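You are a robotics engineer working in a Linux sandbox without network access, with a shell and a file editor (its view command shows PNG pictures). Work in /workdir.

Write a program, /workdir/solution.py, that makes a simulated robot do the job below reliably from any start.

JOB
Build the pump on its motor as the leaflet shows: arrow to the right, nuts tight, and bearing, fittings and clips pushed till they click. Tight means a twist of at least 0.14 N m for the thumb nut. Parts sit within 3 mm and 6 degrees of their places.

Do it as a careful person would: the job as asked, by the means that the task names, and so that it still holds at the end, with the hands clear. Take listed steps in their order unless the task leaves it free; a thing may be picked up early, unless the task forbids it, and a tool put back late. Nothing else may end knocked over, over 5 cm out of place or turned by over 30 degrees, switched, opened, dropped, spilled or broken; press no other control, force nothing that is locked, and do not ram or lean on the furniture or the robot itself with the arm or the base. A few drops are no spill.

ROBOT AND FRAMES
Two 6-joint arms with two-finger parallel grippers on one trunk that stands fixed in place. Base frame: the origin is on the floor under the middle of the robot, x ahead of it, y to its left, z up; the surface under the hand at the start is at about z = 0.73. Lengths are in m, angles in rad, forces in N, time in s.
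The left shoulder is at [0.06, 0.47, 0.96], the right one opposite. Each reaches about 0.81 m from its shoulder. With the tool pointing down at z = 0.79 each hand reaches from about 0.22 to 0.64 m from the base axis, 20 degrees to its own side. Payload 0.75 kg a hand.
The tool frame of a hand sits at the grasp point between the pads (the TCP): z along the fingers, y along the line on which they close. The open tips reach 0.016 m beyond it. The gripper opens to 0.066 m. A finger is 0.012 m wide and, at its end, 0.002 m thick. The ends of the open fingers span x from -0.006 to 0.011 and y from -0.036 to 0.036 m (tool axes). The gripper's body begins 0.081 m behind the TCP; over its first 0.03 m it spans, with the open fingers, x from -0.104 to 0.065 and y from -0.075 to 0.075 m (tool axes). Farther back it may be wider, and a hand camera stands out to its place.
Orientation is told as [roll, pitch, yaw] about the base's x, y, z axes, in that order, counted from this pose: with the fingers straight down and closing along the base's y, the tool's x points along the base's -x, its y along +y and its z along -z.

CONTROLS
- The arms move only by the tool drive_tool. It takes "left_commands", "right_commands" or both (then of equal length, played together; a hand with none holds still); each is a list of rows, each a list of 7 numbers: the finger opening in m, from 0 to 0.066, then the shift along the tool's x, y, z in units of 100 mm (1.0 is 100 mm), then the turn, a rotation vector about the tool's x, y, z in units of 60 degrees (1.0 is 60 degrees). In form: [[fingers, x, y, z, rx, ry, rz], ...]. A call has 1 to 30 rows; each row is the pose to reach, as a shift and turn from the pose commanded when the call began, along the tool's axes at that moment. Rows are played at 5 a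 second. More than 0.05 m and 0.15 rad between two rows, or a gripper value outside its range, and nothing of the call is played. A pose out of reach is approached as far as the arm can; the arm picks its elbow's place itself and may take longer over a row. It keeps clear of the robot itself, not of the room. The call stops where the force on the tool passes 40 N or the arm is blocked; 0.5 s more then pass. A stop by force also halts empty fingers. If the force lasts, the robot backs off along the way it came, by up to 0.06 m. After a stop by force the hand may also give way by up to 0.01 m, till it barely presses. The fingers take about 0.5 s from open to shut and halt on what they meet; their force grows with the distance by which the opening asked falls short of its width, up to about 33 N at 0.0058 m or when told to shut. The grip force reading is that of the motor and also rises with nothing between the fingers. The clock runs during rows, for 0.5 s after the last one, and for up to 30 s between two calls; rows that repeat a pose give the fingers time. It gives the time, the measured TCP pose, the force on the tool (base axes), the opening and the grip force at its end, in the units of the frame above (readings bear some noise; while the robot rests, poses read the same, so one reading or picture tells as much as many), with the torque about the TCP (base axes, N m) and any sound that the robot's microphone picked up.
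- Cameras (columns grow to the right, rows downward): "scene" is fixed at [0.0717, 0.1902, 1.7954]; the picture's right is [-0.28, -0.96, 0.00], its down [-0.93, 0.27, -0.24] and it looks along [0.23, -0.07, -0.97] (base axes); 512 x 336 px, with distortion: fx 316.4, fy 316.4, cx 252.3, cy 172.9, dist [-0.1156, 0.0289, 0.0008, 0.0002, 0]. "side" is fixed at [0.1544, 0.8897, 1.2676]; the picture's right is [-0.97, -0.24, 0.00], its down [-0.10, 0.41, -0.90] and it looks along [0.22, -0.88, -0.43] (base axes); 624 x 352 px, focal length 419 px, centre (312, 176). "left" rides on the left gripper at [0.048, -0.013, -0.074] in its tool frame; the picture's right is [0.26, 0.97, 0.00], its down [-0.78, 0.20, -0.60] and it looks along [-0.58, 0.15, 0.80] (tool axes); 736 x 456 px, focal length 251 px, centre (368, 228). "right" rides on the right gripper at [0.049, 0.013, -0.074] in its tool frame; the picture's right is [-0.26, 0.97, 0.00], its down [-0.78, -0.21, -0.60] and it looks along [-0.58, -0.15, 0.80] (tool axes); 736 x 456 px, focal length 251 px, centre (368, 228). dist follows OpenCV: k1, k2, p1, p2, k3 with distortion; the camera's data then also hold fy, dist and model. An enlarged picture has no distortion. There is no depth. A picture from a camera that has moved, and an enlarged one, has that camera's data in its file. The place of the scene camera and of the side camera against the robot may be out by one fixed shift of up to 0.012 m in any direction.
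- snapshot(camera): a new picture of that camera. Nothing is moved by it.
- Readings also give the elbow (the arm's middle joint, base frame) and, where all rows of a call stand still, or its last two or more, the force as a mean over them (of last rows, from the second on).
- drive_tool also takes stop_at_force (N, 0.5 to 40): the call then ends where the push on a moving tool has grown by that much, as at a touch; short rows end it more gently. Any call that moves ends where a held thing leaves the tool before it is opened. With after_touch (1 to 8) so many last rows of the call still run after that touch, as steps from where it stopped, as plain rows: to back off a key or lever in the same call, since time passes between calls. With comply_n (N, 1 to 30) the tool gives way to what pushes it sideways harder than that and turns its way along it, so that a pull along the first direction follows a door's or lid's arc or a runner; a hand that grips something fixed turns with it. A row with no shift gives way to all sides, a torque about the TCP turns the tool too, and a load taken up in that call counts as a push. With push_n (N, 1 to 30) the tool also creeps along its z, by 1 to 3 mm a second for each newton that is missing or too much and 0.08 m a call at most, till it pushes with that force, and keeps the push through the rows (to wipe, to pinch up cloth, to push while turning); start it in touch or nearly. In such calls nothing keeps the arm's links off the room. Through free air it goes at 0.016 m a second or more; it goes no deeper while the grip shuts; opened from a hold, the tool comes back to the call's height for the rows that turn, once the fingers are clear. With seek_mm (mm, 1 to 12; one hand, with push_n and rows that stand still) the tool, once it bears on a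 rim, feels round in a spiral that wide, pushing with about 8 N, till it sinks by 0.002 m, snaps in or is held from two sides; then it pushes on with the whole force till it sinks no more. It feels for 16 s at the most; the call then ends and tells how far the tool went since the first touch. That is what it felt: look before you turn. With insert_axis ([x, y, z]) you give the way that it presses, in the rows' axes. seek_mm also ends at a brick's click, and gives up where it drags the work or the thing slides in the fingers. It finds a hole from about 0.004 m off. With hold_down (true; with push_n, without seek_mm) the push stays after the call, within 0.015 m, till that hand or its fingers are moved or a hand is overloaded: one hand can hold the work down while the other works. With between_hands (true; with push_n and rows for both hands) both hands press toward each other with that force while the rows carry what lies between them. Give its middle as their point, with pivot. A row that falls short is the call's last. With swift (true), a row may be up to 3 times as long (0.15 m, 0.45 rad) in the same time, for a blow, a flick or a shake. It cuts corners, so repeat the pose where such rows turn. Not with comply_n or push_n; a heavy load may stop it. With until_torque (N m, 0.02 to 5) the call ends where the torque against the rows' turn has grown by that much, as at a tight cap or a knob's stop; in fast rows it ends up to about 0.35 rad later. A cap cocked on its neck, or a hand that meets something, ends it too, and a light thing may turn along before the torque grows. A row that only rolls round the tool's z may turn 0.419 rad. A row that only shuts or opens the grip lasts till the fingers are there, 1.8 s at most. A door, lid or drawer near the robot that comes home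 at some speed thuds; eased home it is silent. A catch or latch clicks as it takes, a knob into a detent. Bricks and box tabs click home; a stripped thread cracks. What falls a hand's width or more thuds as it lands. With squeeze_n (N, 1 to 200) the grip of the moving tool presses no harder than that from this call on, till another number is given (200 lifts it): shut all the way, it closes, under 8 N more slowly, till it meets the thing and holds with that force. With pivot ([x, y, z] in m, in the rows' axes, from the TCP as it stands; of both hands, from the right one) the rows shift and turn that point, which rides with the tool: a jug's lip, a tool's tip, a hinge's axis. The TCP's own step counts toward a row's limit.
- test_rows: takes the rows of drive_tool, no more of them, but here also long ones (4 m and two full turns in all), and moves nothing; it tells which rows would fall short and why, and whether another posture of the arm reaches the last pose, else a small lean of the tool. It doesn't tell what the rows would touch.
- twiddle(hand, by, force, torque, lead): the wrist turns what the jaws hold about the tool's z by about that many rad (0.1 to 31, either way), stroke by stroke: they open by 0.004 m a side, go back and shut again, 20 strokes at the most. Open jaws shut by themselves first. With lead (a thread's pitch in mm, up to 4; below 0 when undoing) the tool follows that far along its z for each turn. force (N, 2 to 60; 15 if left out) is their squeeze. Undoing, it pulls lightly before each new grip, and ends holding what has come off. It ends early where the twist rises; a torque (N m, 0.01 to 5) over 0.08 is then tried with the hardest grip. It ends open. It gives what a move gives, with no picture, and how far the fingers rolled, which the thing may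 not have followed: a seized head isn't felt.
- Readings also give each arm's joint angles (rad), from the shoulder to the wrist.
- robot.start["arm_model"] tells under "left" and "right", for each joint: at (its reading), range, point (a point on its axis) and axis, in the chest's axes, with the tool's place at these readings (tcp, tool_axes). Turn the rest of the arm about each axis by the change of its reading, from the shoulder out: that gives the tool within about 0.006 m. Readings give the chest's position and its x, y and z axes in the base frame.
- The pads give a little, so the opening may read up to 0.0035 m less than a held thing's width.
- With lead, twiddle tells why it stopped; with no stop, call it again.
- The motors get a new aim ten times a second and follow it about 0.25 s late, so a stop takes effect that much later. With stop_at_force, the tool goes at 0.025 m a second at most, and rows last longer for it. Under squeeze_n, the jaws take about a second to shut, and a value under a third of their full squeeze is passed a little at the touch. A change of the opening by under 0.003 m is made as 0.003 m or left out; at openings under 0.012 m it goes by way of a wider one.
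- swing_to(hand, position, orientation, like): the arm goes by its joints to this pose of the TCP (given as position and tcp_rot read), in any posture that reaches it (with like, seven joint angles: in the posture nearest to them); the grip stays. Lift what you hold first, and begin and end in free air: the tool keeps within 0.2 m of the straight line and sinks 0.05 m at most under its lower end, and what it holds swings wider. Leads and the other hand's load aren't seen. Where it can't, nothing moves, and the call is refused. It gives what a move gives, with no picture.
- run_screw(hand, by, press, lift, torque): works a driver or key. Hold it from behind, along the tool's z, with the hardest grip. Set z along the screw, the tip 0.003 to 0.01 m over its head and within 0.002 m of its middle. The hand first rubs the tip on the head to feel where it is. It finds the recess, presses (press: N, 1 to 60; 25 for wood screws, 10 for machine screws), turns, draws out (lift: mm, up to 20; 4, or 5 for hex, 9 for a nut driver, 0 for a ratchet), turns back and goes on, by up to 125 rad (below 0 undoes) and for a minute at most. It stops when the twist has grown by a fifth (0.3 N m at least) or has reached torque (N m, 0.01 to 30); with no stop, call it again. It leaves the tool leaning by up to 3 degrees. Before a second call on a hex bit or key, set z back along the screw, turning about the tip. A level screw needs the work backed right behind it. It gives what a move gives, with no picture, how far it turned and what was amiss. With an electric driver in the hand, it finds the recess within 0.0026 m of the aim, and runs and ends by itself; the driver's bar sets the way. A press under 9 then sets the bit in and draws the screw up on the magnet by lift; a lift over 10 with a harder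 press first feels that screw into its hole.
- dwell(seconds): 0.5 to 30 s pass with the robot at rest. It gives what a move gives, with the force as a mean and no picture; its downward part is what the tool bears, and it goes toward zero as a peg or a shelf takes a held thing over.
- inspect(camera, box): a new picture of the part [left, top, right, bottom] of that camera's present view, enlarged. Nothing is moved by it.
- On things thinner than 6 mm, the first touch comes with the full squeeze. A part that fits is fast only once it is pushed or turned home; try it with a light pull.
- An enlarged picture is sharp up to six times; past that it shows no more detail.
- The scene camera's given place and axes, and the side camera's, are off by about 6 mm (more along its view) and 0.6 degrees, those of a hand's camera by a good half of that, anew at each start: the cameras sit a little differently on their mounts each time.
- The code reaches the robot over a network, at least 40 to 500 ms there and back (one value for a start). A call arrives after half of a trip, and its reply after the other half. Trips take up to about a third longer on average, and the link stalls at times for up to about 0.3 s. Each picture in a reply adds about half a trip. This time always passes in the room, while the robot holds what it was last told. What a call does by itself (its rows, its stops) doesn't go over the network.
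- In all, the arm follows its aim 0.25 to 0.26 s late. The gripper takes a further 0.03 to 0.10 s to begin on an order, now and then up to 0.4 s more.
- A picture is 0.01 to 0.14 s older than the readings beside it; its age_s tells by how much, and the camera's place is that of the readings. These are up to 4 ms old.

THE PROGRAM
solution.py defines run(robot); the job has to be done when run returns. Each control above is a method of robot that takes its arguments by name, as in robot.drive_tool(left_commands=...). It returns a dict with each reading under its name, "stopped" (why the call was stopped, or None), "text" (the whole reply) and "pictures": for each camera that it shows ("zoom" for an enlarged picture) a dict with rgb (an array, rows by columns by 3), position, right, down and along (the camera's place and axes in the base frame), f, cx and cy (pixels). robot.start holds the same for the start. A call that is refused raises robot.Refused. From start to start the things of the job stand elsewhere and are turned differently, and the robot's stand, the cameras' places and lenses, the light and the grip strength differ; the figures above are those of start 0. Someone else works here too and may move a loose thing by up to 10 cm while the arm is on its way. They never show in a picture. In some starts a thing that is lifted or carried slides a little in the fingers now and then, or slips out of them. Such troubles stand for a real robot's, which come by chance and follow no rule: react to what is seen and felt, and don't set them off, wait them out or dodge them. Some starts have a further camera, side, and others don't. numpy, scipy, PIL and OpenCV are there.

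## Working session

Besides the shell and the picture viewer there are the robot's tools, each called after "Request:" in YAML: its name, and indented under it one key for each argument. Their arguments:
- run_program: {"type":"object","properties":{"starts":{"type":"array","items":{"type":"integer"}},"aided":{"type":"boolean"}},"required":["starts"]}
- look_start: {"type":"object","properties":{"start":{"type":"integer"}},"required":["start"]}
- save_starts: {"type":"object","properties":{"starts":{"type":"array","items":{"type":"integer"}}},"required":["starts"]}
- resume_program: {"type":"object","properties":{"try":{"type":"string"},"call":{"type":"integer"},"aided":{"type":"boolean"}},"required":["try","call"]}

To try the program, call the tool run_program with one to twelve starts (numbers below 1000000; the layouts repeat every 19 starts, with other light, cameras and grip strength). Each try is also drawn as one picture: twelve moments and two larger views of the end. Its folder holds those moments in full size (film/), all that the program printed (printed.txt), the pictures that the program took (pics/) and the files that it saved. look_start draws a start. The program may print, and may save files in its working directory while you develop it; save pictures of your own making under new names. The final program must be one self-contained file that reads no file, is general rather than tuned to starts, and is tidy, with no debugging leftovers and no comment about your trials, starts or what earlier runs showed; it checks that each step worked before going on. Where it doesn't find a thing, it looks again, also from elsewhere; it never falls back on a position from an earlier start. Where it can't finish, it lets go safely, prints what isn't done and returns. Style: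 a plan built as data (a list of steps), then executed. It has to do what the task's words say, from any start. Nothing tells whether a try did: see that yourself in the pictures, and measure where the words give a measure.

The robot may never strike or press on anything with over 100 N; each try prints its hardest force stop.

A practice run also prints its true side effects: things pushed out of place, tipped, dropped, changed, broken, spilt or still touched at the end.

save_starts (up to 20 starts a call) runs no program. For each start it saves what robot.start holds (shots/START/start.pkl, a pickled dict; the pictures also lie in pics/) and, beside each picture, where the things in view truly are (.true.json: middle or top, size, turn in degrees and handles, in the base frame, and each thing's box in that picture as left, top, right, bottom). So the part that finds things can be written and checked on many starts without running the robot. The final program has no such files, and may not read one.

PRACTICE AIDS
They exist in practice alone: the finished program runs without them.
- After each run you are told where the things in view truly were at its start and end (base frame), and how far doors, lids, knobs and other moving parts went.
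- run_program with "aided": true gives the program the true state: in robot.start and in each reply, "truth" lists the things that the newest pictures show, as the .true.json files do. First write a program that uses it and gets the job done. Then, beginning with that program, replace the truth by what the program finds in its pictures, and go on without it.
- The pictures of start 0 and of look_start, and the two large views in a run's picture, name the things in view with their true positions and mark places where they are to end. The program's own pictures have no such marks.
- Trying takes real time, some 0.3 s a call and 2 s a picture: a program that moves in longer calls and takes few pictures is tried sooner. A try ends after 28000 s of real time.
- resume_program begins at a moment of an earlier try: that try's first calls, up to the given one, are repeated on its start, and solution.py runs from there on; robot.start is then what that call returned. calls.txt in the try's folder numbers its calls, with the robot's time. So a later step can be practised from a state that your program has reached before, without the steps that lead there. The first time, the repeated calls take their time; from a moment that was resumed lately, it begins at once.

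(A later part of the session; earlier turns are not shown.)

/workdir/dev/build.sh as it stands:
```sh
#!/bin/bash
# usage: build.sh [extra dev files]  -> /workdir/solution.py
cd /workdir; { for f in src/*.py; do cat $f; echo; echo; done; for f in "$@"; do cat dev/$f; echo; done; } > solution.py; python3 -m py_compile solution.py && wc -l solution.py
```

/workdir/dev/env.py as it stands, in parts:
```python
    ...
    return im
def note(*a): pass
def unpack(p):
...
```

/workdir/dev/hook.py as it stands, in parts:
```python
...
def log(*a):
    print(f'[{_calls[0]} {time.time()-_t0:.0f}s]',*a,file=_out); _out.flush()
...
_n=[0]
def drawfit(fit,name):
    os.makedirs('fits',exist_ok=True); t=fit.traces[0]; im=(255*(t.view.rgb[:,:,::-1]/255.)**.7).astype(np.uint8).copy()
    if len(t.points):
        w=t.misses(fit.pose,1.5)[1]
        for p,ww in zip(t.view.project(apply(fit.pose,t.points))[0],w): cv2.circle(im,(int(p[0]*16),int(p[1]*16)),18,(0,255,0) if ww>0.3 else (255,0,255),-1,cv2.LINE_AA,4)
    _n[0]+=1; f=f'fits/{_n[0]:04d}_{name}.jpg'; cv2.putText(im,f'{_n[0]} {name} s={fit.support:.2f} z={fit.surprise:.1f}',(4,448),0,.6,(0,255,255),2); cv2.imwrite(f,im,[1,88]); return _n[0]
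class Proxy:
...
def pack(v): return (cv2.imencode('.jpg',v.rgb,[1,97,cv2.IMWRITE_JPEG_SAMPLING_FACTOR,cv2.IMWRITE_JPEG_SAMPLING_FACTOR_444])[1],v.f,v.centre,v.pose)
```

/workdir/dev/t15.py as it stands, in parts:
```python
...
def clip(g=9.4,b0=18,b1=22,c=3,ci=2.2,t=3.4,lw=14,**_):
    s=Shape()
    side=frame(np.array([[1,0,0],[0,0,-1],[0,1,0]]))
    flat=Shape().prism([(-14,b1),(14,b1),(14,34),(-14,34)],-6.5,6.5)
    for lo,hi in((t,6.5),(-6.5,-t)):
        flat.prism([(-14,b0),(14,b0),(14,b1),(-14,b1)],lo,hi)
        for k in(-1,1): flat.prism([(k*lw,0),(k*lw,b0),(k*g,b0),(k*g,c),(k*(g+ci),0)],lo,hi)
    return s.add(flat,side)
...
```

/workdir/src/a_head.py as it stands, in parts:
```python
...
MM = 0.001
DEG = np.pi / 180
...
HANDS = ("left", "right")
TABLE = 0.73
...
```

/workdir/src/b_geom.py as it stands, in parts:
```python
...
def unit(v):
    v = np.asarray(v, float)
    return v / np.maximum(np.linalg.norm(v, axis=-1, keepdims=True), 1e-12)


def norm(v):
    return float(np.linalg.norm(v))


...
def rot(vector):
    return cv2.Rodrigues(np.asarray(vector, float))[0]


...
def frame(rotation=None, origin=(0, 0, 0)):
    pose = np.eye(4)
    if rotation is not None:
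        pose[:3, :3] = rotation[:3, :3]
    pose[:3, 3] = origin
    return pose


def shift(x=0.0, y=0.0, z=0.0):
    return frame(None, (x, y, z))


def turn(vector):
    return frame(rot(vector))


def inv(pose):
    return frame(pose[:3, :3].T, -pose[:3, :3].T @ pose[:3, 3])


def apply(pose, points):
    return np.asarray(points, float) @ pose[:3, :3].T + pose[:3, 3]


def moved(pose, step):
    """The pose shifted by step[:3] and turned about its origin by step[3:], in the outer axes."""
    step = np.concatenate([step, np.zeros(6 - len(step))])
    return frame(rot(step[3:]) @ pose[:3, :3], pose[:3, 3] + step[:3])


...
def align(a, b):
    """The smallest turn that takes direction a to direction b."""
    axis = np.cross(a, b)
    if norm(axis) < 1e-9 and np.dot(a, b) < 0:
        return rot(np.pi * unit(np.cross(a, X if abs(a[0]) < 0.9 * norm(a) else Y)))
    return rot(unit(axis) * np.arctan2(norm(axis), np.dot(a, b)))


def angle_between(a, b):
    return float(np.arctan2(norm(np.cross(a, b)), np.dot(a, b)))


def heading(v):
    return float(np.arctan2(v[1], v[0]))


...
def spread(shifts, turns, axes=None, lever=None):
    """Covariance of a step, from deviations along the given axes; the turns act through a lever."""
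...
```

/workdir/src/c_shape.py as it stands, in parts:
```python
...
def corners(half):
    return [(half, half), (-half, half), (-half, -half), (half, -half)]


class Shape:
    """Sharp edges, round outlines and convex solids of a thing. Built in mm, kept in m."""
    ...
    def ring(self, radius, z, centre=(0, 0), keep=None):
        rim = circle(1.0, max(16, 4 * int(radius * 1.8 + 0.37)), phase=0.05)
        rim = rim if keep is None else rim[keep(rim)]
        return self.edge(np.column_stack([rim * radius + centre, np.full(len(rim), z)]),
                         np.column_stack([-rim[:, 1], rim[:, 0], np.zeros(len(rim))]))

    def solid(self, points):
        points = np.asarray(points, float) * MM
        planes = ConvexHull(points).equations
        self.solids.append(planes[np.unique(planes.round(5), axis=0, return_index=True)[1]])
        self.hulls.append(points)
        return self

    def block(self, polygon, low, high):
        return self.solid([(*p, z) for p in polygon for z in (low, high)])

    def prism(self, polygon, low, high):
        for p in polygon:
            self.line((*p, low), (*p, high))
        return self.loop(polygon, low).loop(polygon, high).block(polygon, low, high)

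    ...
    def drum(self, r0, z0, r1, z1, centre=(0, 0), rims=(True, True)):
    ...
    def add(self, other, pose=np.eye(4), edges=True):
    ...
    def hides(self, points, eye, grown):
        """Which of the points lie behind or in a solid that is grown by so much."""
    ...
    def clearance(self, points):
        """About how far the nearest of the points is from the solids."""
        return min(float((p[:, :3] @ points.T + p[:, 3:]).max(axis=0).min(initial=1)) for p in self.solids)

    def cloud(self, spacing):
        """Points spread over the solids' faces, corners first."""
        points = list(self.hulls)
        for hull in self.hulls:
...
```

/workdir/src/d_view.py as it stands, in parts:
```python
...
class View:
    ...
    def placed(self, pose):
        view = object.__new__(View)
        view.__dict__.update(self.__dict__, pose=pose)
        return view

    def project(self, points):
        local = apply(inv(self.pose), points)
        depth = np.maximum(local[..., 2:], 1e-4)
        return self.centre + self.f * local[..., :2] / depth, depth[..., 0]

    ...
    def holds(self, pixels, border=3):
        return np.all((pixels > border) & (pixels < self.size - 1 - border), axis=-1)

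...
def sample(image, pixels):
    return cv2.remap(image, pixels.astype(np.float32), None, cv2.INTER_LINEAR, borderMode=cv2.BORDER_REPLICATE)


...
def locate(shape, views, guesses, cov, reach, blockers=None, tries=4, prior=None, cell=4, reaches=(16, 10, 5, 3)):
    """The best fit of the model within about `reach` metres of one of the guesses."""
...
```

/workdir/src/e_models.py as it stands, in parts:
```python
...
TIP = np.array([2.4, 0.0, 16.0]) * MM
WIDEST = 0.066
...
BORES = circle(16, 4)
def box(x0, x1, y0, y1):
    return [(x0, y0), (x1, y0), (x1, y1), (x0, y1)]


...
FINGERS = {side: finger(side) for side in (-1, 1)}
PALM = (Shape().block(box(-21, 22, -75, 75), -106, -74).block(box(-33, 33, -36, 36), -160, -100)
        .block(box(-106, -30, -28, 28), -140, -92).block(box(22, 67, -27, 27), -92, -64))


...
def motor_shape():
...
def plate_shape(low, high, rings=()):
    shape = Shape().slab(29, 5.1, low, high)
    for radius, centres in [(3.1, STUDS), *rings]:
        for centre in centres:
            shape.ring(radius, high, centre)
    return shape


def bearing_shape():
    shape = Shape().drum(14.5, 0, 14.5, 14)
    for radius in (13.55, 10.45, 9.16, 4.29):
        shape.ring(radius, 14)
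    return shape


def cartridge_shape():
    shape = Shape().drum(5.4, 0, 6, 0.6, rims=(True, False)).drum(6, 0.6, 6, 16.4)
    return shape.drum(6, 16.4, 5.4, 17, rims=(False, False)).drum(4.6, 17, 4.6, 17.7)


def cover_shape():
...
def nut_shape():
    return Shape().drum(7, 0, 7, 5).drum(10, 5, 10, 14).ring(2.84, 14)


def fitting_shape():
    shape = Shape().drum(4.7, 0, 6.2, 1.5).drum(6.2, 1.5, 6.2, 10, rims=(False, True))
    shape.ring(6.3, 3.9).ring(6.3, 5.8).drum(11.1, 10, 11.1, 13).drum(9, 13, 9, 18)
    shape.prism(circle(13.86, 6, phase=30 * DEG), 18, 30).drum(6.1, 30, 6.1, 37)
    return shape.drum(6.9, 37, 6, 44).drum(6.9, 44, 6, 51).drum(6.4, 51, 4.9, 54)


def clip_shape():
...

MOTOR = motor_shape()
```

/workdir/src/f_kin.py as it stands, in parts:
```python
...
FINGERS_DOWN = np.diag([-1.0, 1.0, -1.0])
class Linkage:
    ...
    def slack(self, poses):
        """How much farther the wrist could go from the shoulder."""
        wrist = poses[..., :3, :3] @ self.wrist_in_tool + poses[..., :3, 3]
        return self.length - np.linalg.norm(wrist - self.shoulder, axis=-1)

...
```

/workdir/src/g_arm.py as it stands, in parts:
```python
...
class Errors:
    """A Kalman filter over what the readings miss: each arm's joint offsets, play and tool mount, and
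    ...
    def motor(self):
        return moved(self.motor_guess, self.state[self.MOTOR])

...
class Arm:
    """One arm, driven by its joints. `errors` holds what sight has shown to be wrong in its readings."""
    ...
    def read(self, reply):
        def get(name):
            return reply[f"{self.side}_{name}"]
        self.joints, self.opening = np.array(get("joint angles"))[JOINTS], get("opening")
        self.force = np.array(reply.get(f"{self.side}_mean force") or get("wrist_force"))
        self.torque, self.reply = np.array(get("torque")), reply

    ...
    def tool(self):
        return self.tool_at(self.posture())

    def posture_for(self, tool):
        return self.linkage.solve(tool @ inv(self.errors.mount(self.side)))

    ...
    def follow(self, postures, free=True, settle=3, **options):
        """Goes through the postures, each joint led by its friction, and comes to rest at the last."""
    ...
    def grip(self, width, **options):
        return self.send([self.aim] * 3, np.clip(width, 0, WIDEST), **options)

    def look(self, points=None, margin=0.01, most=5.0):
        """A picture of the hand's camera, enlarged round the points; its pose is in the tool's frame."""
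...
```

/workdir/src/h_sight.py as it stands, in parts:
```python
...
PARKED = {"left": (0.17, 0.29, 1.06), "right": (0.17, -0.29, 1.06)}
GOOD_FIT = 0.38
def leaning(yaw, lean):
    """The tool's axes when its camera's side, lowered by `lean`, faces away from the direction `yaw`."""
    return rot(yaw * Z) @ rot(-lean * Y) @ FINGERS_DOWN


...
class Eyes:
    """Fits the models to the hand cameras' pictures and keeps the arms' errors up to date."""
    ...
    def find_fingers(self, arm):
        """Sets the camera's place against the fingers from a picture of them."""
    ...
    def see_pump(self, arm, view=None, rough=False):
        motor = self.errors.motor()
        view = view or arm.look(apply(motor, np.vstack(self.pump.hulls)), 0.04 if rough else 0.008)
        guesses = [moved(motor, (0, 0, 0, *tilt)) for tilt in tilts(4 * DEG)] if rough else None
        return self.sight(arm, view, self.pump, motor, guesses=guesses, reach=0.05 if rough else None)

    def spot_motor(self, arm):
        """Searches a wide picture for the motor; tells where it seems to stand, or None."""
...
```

View /workdir/dev/m.png

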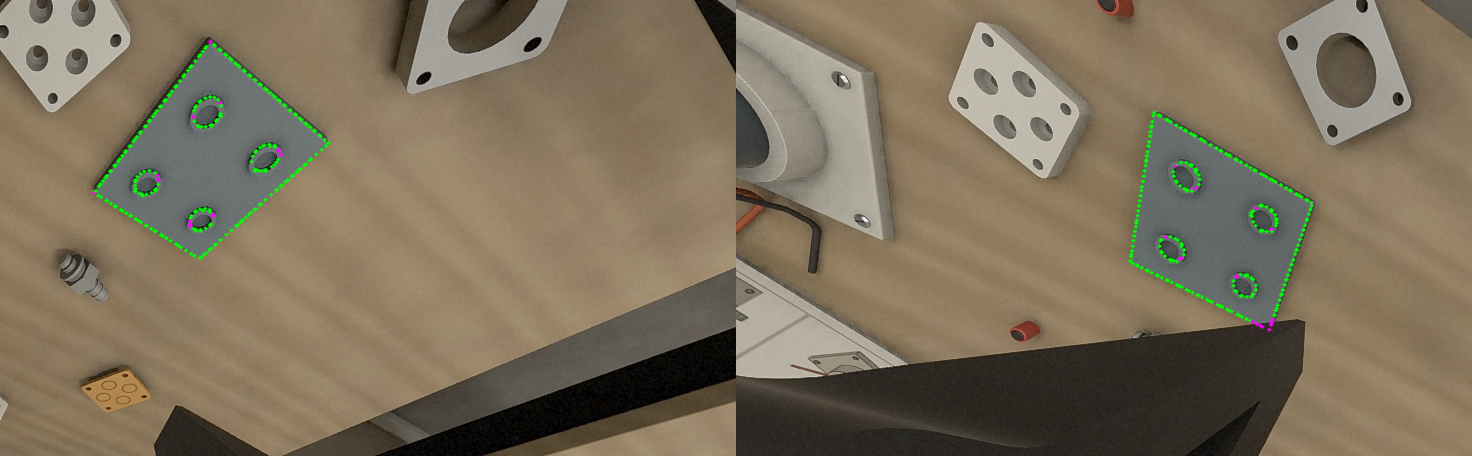

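```bash
cd /workdir && python3 - <<'EOF'
import re
p='src/e_models.py'; s=open(p).read()
s=s.replace('''PALM = (Shape().block(box(-21, 22, -75, 75), -106, -74).block(box(-33, 33, -36, 36), -160, -100)
        .block(box(-106, -30, -28, 28), -140, -92).block(box(22, 67, -27, 27), -92, -64))
''','''PALM = (Shape().block(box(-21, 22, -75, 75), -106, -74).block(box(-35, 35, -38, 38), -235, -100)
        .block(box(-106, -30, -28, 28), -140, -92).block(box(22, 67, -27, 27), -112, -62))
''')
s=s.replace('''MOTOR = motor_shape()
''','''def holder_shape():
    shape = Shape().prism(corners(52), 0, 6)
    for nest in corners(26):
        shape.drum(9, 6, 9, 10, nest).ring(6.6, 10, nest)
    return shape


MOTOR = motor_shape()
LEAFLET_HALF, LEAFLET_SLOPE = 0.212, np.array([0.5, 0.0, 0.866])
LEAFLET = Shape().solid([(x, y, z) for x, z in ((0, 0), (152, 263), (170, 0)) for y in (-212, 212)])
BASE_PLATE = Shape().block(box(-300, 178, -602, 602), 778, 838)
''')
open(p,'w').write(s)
p='src/c_shape.py'; s=open(p).read()
s=s.replace('''        return min(float((p[:, :3] @ points.T + p[:, 3:]).max(axis=0).min(initial=1)) for p in self.solids)
''','''        return min(float((p[:, :3] @ points.T + p[:, 3:]).max(axis=0).min(initial=1)) for p in self.solids)

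    def vertices(self):
        return np.vstack(self.hulls)
''')
open(p,'w').write(s)
EOF
cat > src/e_parts.py <<'EOF'
# ---------------------------------------------------------------- kinds of things


def spins(count):
    return np.array([turn(2 * np.pi * k / count * Z) for k in range(count)])


class Kind:
    """A model with its tint against the wood, its symmetry about z (24 for round), the sides that it may
    lie on, and its pinches as (height of the fingertips, heading of the closing line, width, cost)."""

    def __init__(self, name, shape, tint, folds, downs, pinches=(), squeeze=200):
        self.name, self.shape, self.tint, self.folds, self.squeeze = name, shape, np.array(tint), folds, squeeze
        self.vertices, self.cloud = shape.vertices(), shape.cloud(0.003)
        self.middle = (self.vertices.min(axis=0) + self.vertices.max(axis=0)) / 2
        self.radius = np.linalg.norm(self.vertices - self.middle, axis=1).max()
        self.rests = [self.rest(down) for down in downs]
        self.grasps = [Grasp(self, *pinch, lean, flip) for pinch in pinches
                       for lean in np.arange(-180, 180, 7.5) * DEG for flip in range(1 + folds % 2)]

    def rest(self, down):
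        """The pose on a level surface through the origin, with that side down and the middle over it."""
        pose = frame(align(down, -Z))
        return moved(pose, -np.append(apply(pose, self.middle)[:2], apply(pose, self.vertices)[:, 2].min()))

    def yaws(self, rest):
        """The distinct ways to turn the resting thing about the vertical."""
        count = 24 // self.folds if abs(rest[2, 2]) > 0.9 else 24
        return spins(24)[:count]

    def area(self, rest):
        return ConvexHull(apply(rest, self.vertices)[:, :2]).volume


class Grasp:
    """A way to hold a part: its pose in the tool's frame."""

    def __init__(self, kind, height, bearing, width, cost, lean, flip):
        axes = rot((bearing - 90 + 180 * flip) * DEG * Z) @ rot(-lean * Y) @ FINGERS_DOWN
        self.pose = inv(frame(axes, height * MM * Z - axes @ TIP))
        self.kind, self.width, self.cost, self.lean = kind, width * MM, cost, lean


class Thing:
    """A loose thing and its pose: on the table in the base frame, in a hand in the tool's frame."""

    def __init__(self, kind, pose):
        self.kind, self.pose = kind, pose

    def middle(self):
        return apply(self.pose, self.kind.middle)


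GREY, BRASS = (-0.16, 0.23), (0.08, -0.42)
BEARING = Kind("bearing", bearing_shape(), (0.03, 0.06), 24, [-Z], [(5, 0, 29, 0), (7, 0, 29, 0.2)])
HOUSING = Kind("bearing housing", plate_shape(0, 22, [(17.2, [(0, 0)])]), GREY, 4, [-Z], [(9, 0, 58, 0)])
DIAPHRAGM = Kind("diaphragm", plate_shape(8, 11, [(6.56, BORES), (8.63, BORES)]).drum(10, 0, 10, 8), (0.17, -0.34),
                 4, [-Z], [(6, 0, 58, 0)], squeeze=12)
VALVE_PLATE = Kind("valve plate", plate_shape(0, 12, [(6.38, BORES)]), GREY, 4, [-Z],
                   [(4.5, 0, 58, 0), (6.5, 0, 58, 0.2)])
CARTRIDGE = Kind("cartridge", cartridge_shape(), (0.45, 0.05), 24, [-Z, X], [(12, 0, 12, 0)])
COVER = Kind("cover", cover_shape(), GREY, 1, [-Z], [(14, 90, 58, 0)])
NUT = Kind("thumb nut", nut_shape(), BRASS, 24, [-Z], [(7.5, 0, 20, 0)])
FITTING = Kind("fitting", fitting_shape(), GREY, 6, [X], [(24, 0, 24, 0)])
CLIP = Kind("clip", clip_shape(), (-0.64, 0.77), 2, [Y, -Z], [(27, 0, 28, 0), (26, 90, 13, 0.3)])
HOLDER = Kind("holder", holder_shape(), (-0.33, 0.42), 4, [-Z])
KINDS = (BEARING, HOUSING, DIAPHRAGM, VALVE_PLATE, CARTRIDGE, COVER, NUT, FITTING, CLIP, HOLDER)
EOF
cat > src/i_bench.py <<'EOF'
# ---------------------------------------------------------------- what is on the table

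CELL = 0.0015
GRID = np.stack(np.meshgrid(np.arange(0.15, 0.82, CELL), np.arange(-0.72, 0.72, CELL), [TABLE + 0.008],
                            indexing="ij"), axis=-1)[:, :, 0]


class Tints:
    """A wide picture's brightness and tint, each against that of the wooden table."""

    def __init__(self, view, blockers):
        self.view, self.blockers = view, blockers
        logs = np.log(cv2.GaussianBlur(view.rgb.astype(np.float32), (0, 0), 0.8) + 6)
        self.image = logs @ np.array([[0, 1, 0], [1, -1, 0], [0, -1, 1]], np.float32).T
        pixels, depth = view.project(GRID[::8, ::8].reshape(-1, 3))
        table = sample(self.image, pixels[None])[0][view.holds(pixels) & (depth > 0.05)]
        table = table[table[:, 0] > np.quantile(table[:, 0], 0.9) - 0.9]
        warmth = table[:, 1] - table[:, 2]
        self.wood = np.median(table[warmth > np.quantile(warmth, 0.85) - 0.15], axis=0)
        self.image -= self.wood

    def at(self, points):
        """The tints at the points (rows by columns), how unlike wood they are, and which are in the picture."""
        pixels, depth = self.view.project(points)
        tints = sample(self.image, pixels)
        return tints, np.hypot(tints[..., 1] / 0.1, tints[..., 2] / 0.15), self.view.holds(pixels) & (depth > 0.05)

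    def hidden(self, points, blockers=None):
        return (blockers or self.blockers).hides(points, self.view.pose[:3, 3], 0.003)


class Bench:
    """The loose things and the obstacles, as they were last seen."""

    def __init__(self, eyes):
        self.eyes, self.things, self.leaflet = eyes, [], Shape()

    def fixed(self):
        return Shape().add(self.eyes.pump, self.eyes.errors.motor(), edges=False).add(self.leaflet).add(BASE_PLATE)

    def glance(self, arm):
        view = arm.look()
        return Tints(view.placed(arm.tool() @ view.pose), self.eyes.blockers(arm).add(self.fixed()))

    def find_leaflet(self, glances):
        """Places the leaflet where the pictures show paper inside its lower edges and none outside."""
        def rim(inset):
            half = LEAFLET_HALF - inset
            return np.array([y * Y + inset * LEAFLET_SLOPE for y in np.linspace(-half, half, 16)]
                            + [s * half * Y + d * LEAFLET_SLOPE for s in (-1, 1) for d in np.linspace(0.01, 0.12, 8)])
        points, signs = np.vstack([rim(0.007), rim(-0.007)]), np.repeat([1, -1], 32)
        centre, step = np.array([*self.eyes.errors.motor()[:2, 3] + (0.22, 0), 0]), np.array([0.012, 0.02, 3 * DEG])
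        papers = []
        for glance in glances:
            rows, columns = np.mgrid[:glance.view.size[1]:2, :glance.view.size[0]:2]
            rays = glance.view.rays(np.column_stack([columns.ravel(), rows.ravel()]))
            hidden = glance.hidden(glance.view.pose[:3, 3] + 0.3 * unit(rays)).reshape(rows.shape)
            tints = glance.image[::2, ::2]
            paper = np.clip(1.5 - np.linalg.norm(tints[..., 1:] - GREY, axis=2) / 0.12, -1, 1)
            papers.append((np.minimum(paper, np.clip(3 * tints[..., 0] + 1, -1, 1)) * ~hidden).astype(np.float32))
        for span in (8, 4):
            places = centre + step * np.array(list(itertools.product(range(-span, span + 1), repeat=3)))
            poses = [frame(rot(yaw * Z), (x, y, TABLE)) for x, y, yaw in places]
            world, scores = np.array([apply(pose, points) for pose in poses]), 0
            for glance, paper in zip(glances, papers):
                pixels, depth = glance.view.project(world)
                scores += (sample(paper, pixels / 2) * (glance.view.holds(pixels) & (depth > 0.05))) @ signs
            centre, step = places[np.argmax(scores)], step / 4
        log("leaflet", centre * (1000, 1000, 57.3), scores.max())
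        self.leaflet = Shape().add(LEAFLET, poses[np.argmax(scores)])

    def scan(self, arm, glance=None, around=None, radius=0.45):
        """Strikes out the things that are gone from a wide picture, and takes in the new ones."""
        glance = glance or self.glance(arm)
        blockers = self.eyes.blockers(arm).add(self.fixed())
        for thing in list(self.things):
            points = apply(thing.pose, thing.kind.cloud)[::3]
            _, odd, shown = (values[0] for values in glance.at(points[None]))
            shown &= ~glance.hidden(points, blockers)
            if shown.mean() > 0.7 and (odd[shown] > 0.45).mean() < 0.3:
                log("gone", thing.kind.name, thing.middle() * 1000)
                self.things.remove(thing)
        around = glance.view.pose[:3, 3] if around is None else around
        tints, odd, shown = glance.at(GRID)
        marked = shown & (odd > 0.62) & (np.linalg.norm(GRID[..., :2] - around[:2], axis=2) < radius + 0.1)
        for thing in self.things:
            blockers.add(thing.kind.shape, thing.pose, edges=False)
        marked[marked] = ~glance.hidden(GRID[marked], blockers)
        marked = cv2.morphologyEx(marked.astype(np.uint8), cv2.MORPH_CLOSE, np.ones((3, 3)))
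        marked = cv2.morphologyEx(marked, cv2.MORPH_OPEN, np.ones((3, 3)))
        keep_scan(glance, marked)
        count, labels, stats, _ = cv2.connectedComponentsWithStats(marked)
        for k in np.argsort(-stats[:, 4]):
            if k and stats[k, 4] * CELL ** 2 > 60e-6 and stats[k, 2:4].max() * CELL < 0.17:
                blob = labels == k
                place = GRID[blob].mean(axis=0)
                covered = any(norm((t.middle() - place)[:2]) < 0.6 * t.kind.radius for t in self.things
                              if t.kind is not HOLDER)
                if norm((place - around)[:2]) < radius and not covered:
                    tint = np.average(tints[blob][:, 1:], axis=0, weights=np.minimum(odd[blob], 3) ** 2)
                    self.identify(arm, place, ConvexHull(GRID[blob][:, :2]).volume, tint)

    def identify(self, arm, place, area, tint):
        """Fits the kinds of like tint and size to an enlarged picture of a patch, and lists the best."""
        options = [(kind, rest) for kind in KINDS for rest in kind.rests
                   if norm(tint - kind.tint) < 0.2 + 0.35 * norm(kind.tint) and 0.3 < area / kind.area(rest) < 3.5]
        log("patch", place * 1000, round(area * 1e6), tint, [k.name for k, _ in options])
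        if not options:
            return
        view = arm.look(place[None], 2 * max(kind.radius for kind, _ in options))
        view = view.placed(arm.tool() @ view.pose)
        blockers, fits = self.eyes.blockers(arm).add(self.fixed()), []
        for kind, rest in options:
            guesses = [shift(*place[:2], TABLE) @ yaw @ rest for yaw in kind.yaws(rest)]
            cov = spread((0.015, 0.015, 0.004), (1.5 * DEG, 1.5 * DEG, 15 * DEG))
            fit = locate(kind.shape, [view], guesses, cov, 0.006 + 0.4 * kind.radius, blockers, reaches=(12, 6, 3))
            fit.kind = kind
            fits.append(fit)
        best = max(fits, key=lambda fit: fit.merit)
        log("    ", [(f.kind.name, round(f.merit, 2)) for f in fits])
        note(best.kind.name.replace(" ", "_"), best)
        if best.merit > GOOD_FIT:
            self.enter(Thing(best.kind, best.pose))

    def enter(self, thing):
        """Lists a thing in place of whatever was thought to lie just there."""
        def overlaps(other):
            apart = norm((other.middle() - thing.middle())[:2])
            stacked = (other.kind is HOLDER) != (thing.kind is HOLDER)
            return other is thing or apart < 0.5 * (other.kind.radius + thing.kind.radius) and not stacked
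        self.things = [other for other in self.things if not overlaps(other)] + [thing]
EOF
cat >> dev/hook.py <<'EOF'
def keep_scan(g,marked):
    os.makedirs('fits',exist_ok=True); _n[0]+=1
    px,d=g.view.project(GRID); im=(255*(sample(g.view.rgb,px)[:,:,::-1]/255.)**.7).astype(np.uint8); im[~g.view.holds(px)|(d<.05)]=0
    im=np.ascontiguousarray(im); cv2.drawContours(im,cv2.findContours(marked,cv2.RETR_LIST,cv2.CHAIN_APPROX_NONE)[0],-1,(0,255,0),1)
    cv2.imwrite(f'fits/{_n[0]:04d}_scan.jpg',im[::-1,::-1],[1,88]); log('scan',_n[0],g.wood)
def note(name,fit): log(name,drawfit(fit,name),f's={fit.support:.2f} z={fit.surprise:.1f} n={fit.count}',fit.pose[:3,3]*1000)
def start_no(): return int(os.getcwd().split('start')[-1].split('_')[0])
def true_things():
    import glob; out={}
    for f in glob.glob(f'/workdir/shots/{start_no()%19}/pics/*.true.json'):
        for t in json.load(open(f))['things']: out[(t['name'],tuple(t['centre']))]=t
    return list(out.values())
def check_things(things):
    left=list(things)
    for t in true_things():
        c=np.array(t['centre']); near=[x for x in left if norm((x.middle()-c)[:2])<.02 and x.kind is not HOLDER]
        if not near: log('MISSING',t['name'],c); continue
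        x=min(near,key=lambda x:norm(x.middle()-c)); left.remove(x)
        tilt=angle_between(x.pose[:3,2],Z)/DEG
        log('ok ' if x.kind.name.split()[-1] in t['name'] and abs(tilt-t['tilt'])<20 else 'WRONG',t['name'],x.kind.name,(x.middle()-c)*1000,t['tilt'],round(tilt))
    for x in left: log('EXTRA',x.kind.name,x.middle()*1000)
EOF
cat > dev/x_survey.py <<'EOF'
def aimed(arm,point,yaw,lean,distance):
    R=leaning(yaw,lean); ray=R@arm.camera[:3,:3]@unit([0,-.42,1]); return frame(R,point-ray*distance-R@arm.camera[:3,3])
def run(robot):
    robot=Proxy(robot); E=Errors(); arms={h:Arm(robot,h,E) for h in HANDS}; eyes=Eyes(E); bench=Bench(eyes); views=[]
    def go(arm,P):
        q=arm.posture_for(P); assert not np.isnan(q).any(),P; arm.follow([q])
    def park(arm): go(arm,frame(leaning(0,0),PARKED[arm.side]))
    for arm in arms.values(): park(arm); eyes.find_fingers(arm); arm.grip(WIDEST)
    for k,arm in enumerate(arms.values()):
        s=1 if arm.side=='left' else -1
        go(arm,frame(leaning(0,0),(.37,.05*s,1.06)))
        if k==0:
            P=eyes.spot_motor(arm); E.motor_guess=shift(*P[:2,3],TABLE)
        c=E.motor()[:3,3]+.08*Z; a=heading(c-arm.linkage.shoulder); gl=[]
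        for i,(yaw,lean,d) in enumerate([(0,.45,.3),(.6,.4,.24),(-.6,.4,.24),(0,.75,.23),(1.2,.2,.24),(0,.45,.22)]):
            P=aimed(arm,c,a+yaw*s,lean,d)
            while arm.linkage.slack(P)<.02: P=moved(P,unit(arm.linkage.shoulder-P[:3,3])*(1,1,0)*.01)
            go(arm,P); f=eyes.see_pump(arm,rough=i<2)
        if k==0:
            for y in(-.12,.12):
                go(arm,frame(leaning(-.26,.7),(.44,E.motor()[1,3]+y,1.04))); gl.append(bench.glance(arm)); views.append(pack(gl[-1].view))
            bench.find_leaflet(gl)
        for x,y,lean in[(x,y*s,l) for y,x,l in((.12,.42,.3),(.12,.3,0),(.42,.3,0),(.42,.42,.3))]:
            go(arm,frame(leaning(-.26*s,lean),(x,y,1.04)))
            g=bench.glance(arm); views.append(pack(g.view)); bench.scan(arm,g)
        park(arm)
    check_things(bench.things); log(E.motor()[:3,3])
    pickle.dump((views,E.motor(),E.state),open('views.pkl','wb'))
EOF
sed -i 's/^PARKED = .*/PARKED = {"left": (0.28, 0.47, 1.06), "right": (0.28, -0.47, 1.06)}/' src/h_sight.py; mv src/e_parts.py src/f_parts.py; dev/build.sh hook.py x_survey.py; cd dev; sed -i 's/^def note(\*a): pass/def note(*a): pass\ndef keep_scan(*a): pass\nlog=print/' env.py; time python3 -c "from env import *; print([(k.name,len(k.grasps),len(k.cloud)) for k in KINDS])"
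```

```text
1193 solution.py
[('bearing', 96, 284), ('bearing housing', 48, 1256), ('diaphragm', 48, 880), ('valve plate', 96, 1206), ('cartridge', 48, 94), ('cover', 96, 1968), ('thumb nut', 48, 192), ('fitting', 48, 695), ('clip', 96, 348), ('holder', 0, 2999)]
real	0m0.490s
user	0m0.553s
sys	0m0.062s
```

Request:
run_program:
  starts: [0,1,10]

```text
start 0: the program crashed; ended at 49 s after 24 calls; force stops 0; side effects: none; picture: runs/014_start0/film.png
truly, at the start (base frame, m): bearing housing middle [0.259, 0.318, 0.741], turned -129.0 degrees; pump diaphragm middle [0.614, 0.382, 0.735], turned 68.0 degrees; valve plate middle [0.376, 0.145, 0.736], turned -18.0 degrees; valve cartridge middle [0.248, 0.166, 0.739], turned -177.0 degrees; valve cartridge middle [0.295, 0.192, 0.739], turned 119.0 degrees; valve cartridge middle [0.541, 0.153, 0.739], turned 93.0 degrees; valve cartridge middle [0.386, -0.007, 0.736], turned -105.0 degrees; pump cover middle [0.27, -0.081, 0.745], turned -123.0 degrees; drive bearing middle [0.349, -0.015, 0.737], turned 174.0 degrees; thumb nut middle [0.363, -0.102, 0.737], turned 104.0 degrees; thumb nut middle [0.344, -0.186, 0.737], turned 27.0 degrees; thumb nut middle [0.477, -0.168, 0.737], turned -171.0 degrees; thumb nut middle [0.41, -0.11, 0.737], turned 145.0 degrees; port fitting middle [0.505, 0.257, 0.742], turned 76.0 degrees; port clip middle [0.561, -0.21, 0.737], turned 168.0 degrees; port fitting middle [0.311, -0.244, 0.742], turned 54.0 degrees
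truly, at the end (base frame, m): bearing housing middle [0.259, 0.318, 0.741], turned -129.0 degrees; pump diaphragm middle [0.614, 0.382, 0.735], turned 68.0 degrees; valve plate middle [0.376, 0.145, 0.736], turned -18.0 degrees; valve cartridge middle [0.248, 0.166, 0.739], turned -177.0 degrees; valve cartridge middle [0.295, 0.192, 0.739], turned 119.0 degrees; valve cartridge middle [0.541, 0.153, 0.739], turned 93.0 degrees; valve cartridge middle [0.386, -0.007, 0.736], turned -105.0 degrees; pump cover middle [0.27, -0.081, 0.745], turned -123.0 degrees; drive bearing middle [0.349, -0.015, 0.737], turned 174.0 degrees; thumb nut middle [0.363, -0.102, 0.737], turned 104.0 degrees; thumb nut middle [0.344, -0.186, 0.737], turned 27.0 degrees; thumb nut middle [0.477, -0.168, 0.737], turned -171.0 degrees; thumb nut middle [0.41, -0.11, 0.737], turned 145.0 degrees; port fitting middle [0.505, 0.257, 0.742], turned 76.0 degrees; port clip middle [0.561, -0.21, 0.737], turned 168.0 degrees; port fitting middle [0.311, -0.244, 0.742], turned 54.0 degrees
Traceback (most recent call last):
  File "solution.py", line 1185, in run
    go(arm,frame(leaning(-.26,.7),(.44,E.motor()[1,3]+y,1.04))); gl.append(bench.glance(arm)); views.append(pack(gl[-1].view))
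    ~~^^^^^^^^^^^^^^^^^^^^^^^^^^^^^^^^^^^^^^^^^^^^^^^^^^^^^^^^^
  File "solution.py", line 1170, in go
    q=arm.posture_for(P); assert not np.isnan(q).any(),P; arm.follow([q])
                                 ^^^^^^^^^^^^^^^^^^^^^
AssertionError: [[-0.74  0.26  0.62  0.44]
 [ 0.2   0.97 -0.17 -0.11]
 [-0.64  0.   -0.76  1.04]
 [ 0.    0.    0.    1.  ]]

start 1: the program crashed; ended at 50 s after 24 calls; force stops 0; side effects: none; picture: runs/014_start1/film.png
truly, at the start (base frame, m): bearing housing middle [0.434, 0.031, 0.741], turned -17.0 degrees; pump diaphragm middle [0.464, 0.152, 0.735], turned -12.0 degrees; valve plate middle [0.564, 0.182, 0.736], turned -2.0 degrees; valve cartridge middle [0.392, 0.136, 0.736], turned 79.0 degrees; valve cartridge middle [0.501, -0.02, 0.739], turned -156.0 degrees; valve cartridge middle [0.532, 0.083, 0.739], turned -114.0 degrees; valve cartridge middle [0.285, -0.061, 0.739], turned -119.0 degrees; pump cover middle [0.296, 0.026, 0.745], turned 119.0 degrees; drive bearing middle [0.194, 0.088, 0.737], turned -93.0 degrees; thumb nut middle [0.388, -0.226, 0.737], turned -54.0 degrees; thumb nut middle [0.23, -0.19, 0.737], turned 71.0 degrees; thumb nut middle [0.53, -0.204, 0.737], turned -176.0 degrees; thumb nut middle [0.479, -0.282, 0.737], turned -39.0 degrees; port fitting middle [0.465, 0.268, 0.742], turned 57.0 degrees; port clip middle [0.562, -0.321, 0.737], turned 16.0 degrees; port fitting middle [0.32, -0.326, 0.742], turned 79.0 degrees
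truly, at the end (base frame, m): bearing housing middle [0.434, 0.031, 0.741], turned -17.0 degrees; pump diaphragm middle [0.464, 0.152, 0.735], turned -12.0 degrees; valve plate middle [0.564, 0.182, 0.736], turned -2.0 degrees; valve cartridge middle [0.392, 0.136, 0.736], turned 79.0 degrees; valve cartridge middle [0.501, -0.02, 0.739], turned -156.0 degrees; valve cartridge middle [0.532, 0.083, 0.739], turned -114.0 degrees; valve cartridge middle [0.285, -0.061, 0.739], turned -119.0 degrees; pump cover middle [0.296, 0.026, 0.745], turned 119.0 degrees; drive bearing middle [0.194, 0.088, 0.737], turned -93.0 degrees; thumb nut middle [0.388, -0.226, 0.737], turned -54.0 degrees; thumb nut middle [0.23, -0.19, 0.737], turned 71.0 degrees; thumb nut middle [0.53, -0.204, 0.737], turned -176.0 degrees; thumb nut middle [0.479, -0.282, 0.737], turned -39.0 degrees; port fitting middle [0.465, 0.268, 0.742], turned 57.0 degrees; port clip middle [0.562, -0.321, 0.737], turned 16.0 degrees; port fitting middle [0.32, -0.326, 0.742], turned 79.0 degrees
Traceback (most recent call last):
  File "solution.py", line 1185, in run
    go(arm,frame(leaning(-.26,.7),(.44,E.motor()[1,3]+y,1.04))); gl.append(bench.glance(arm)); views.append(pack(gl[-1].view))
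    ~~^^^^^^^^^^^^^^^^^^^^^^^^^^^^^^^^^^^^^^^^^^^^^^^^^^^^^^^^^
  File "solution.py", line 1170, in go
    q=arm.posture_for(P); assert not np.isnan(q).any(),P; arm.follow([q])
                                 ^^^^^^^^^^^^^^^^^^^^^
AssertionError: [[-0.74  0.26  0.62  0.44]
 [ 0.2   0.97 -0.17 -0.22]
 [-0.64  0.   -0.76  1.04]
 [ 0.    0.    0.    1.  ]]

start 10: the program crashed; ended at 43 s after 24 calls; force stops 0; side effects: none; picture: runs/014_start10/film.png
truly, at the start (base frame, m): bearing housing middle [0.274, -0.134, 0.741], turned 130.0 degrees; pump diaphragm middle [0.229, 0.002, 0.735], turned 109.0 degrees; valve plate middle [0.252, 0.141, 0.736], turned -171.0 degrees; valve cartridge middle [0.332, -0.036, 0.739], turned 115.0 degrees; valve cartridge middle [0.372, 0.173, 0.748], turned -128.0 degrees; valve cartridge middle [0.325, 0.248, 0.739], turned -153.0 degrees; valve cartridge middle [0.437, 0.018, 0.739], turned -16.0 degrees; pump cover middle [0.249, -0.469, 0.745], turned 113.0 degrees; drive bearing middle [0.35, 0.051, 0.737], turned -155.0 degrees; thumb nut middle [0.326, -0.25, 0.737], turned 81.0 degrees; thumb nut middle [0.357, -0.198, 0.737], turned -82.0 degrees; thumb nut middle [0.525, -0.197, 0.737], turned 83.0 degrees; thumb nut middle [0.281, -0.27, 0.737], turned 79.0 degrees; port fitting middle [0.488, 0.339, 0.742], turned 125.0 degrees; port clip middle [0.344, -0.341, 0.737], turned -20.0 degrees; port fitting middle [0.337, -0.412, 0.742], turned 80.0 degrees
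truly, at the end (base frame, m): bearing housing middle [0.274, -0.134, 0.741], turned 130.0 degrees; pump diaphragm middle [0.229, 0.002, 0.735], turned 109.0 degrees; valve plate middle [0.252, 0.141, 0.736], turned -171.0 degrees; valve cartridge middle [0.332, -0.036, 0.739], turned 115.0 degrees; valve cartridge middle [0.372, 0.173, 0.748], turned -128.0 degrees; valve cartridge middle [0.325, 0.248, 0.739], turned -153.0 degrees; valve cartridge middle [0.437, 0.018, 0.739], turned -16.0 degrees; pump cover middle [0.249, -0.469, 0.745], turned 113.0 degrees; drive bearing middle [0.35, 0.051, 0.737], turned -155.0 degrees; thumb nut middle [0.326, -0.25, 0.737], turned 81.0 degrees; thumb nut middle [0.357, -0.198, 0.737], turned -82.0 degrees; thumb nut middle [0.525, -0.197, 0.737], turned 83.0 degrees; thumb nut middle [0.281, -0.27, 0.737], turned 79.0 degrees; port fitting middle [0.488, 0.339, 0.742], turned 125.0 degrees; port clip middle [0.344, -0.341, 0.737], turned -20.0 degrees; port fitting middle [0.337, -0.412, 0.742], turned 80.0 degrees
Traceback (most recent call last):
  File "solution.py", line 1185, in run
    go(arm,frame(leaning(-.26,.7),(.44,E.motor()[1,3]+y,1.04))); gl.append(bench.glance(arm)); views.append(pack(gl[-1].view))
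    ~~^^^^^^^^^^^^^^^^^^^^^^^^^^^^^^^^^^^^^^^^^^^^^^^^^^^^^^^^^
  File "solution.py", line 1170, in go
    q=arm.posture_for(P); assert not np.isnan(q).any(),P; arm.follow([q])
                                 ^^^^^^^^^^^^^^^^^^^^^
AssertionError: [[-0.74  0.26  0.62  0.44]
 [ 0.2   0.97 -0.17 -0.22]
 [-0.64  0.   -0.76  1.04]
 [ 0.    0.    0.    1.  ]]
```

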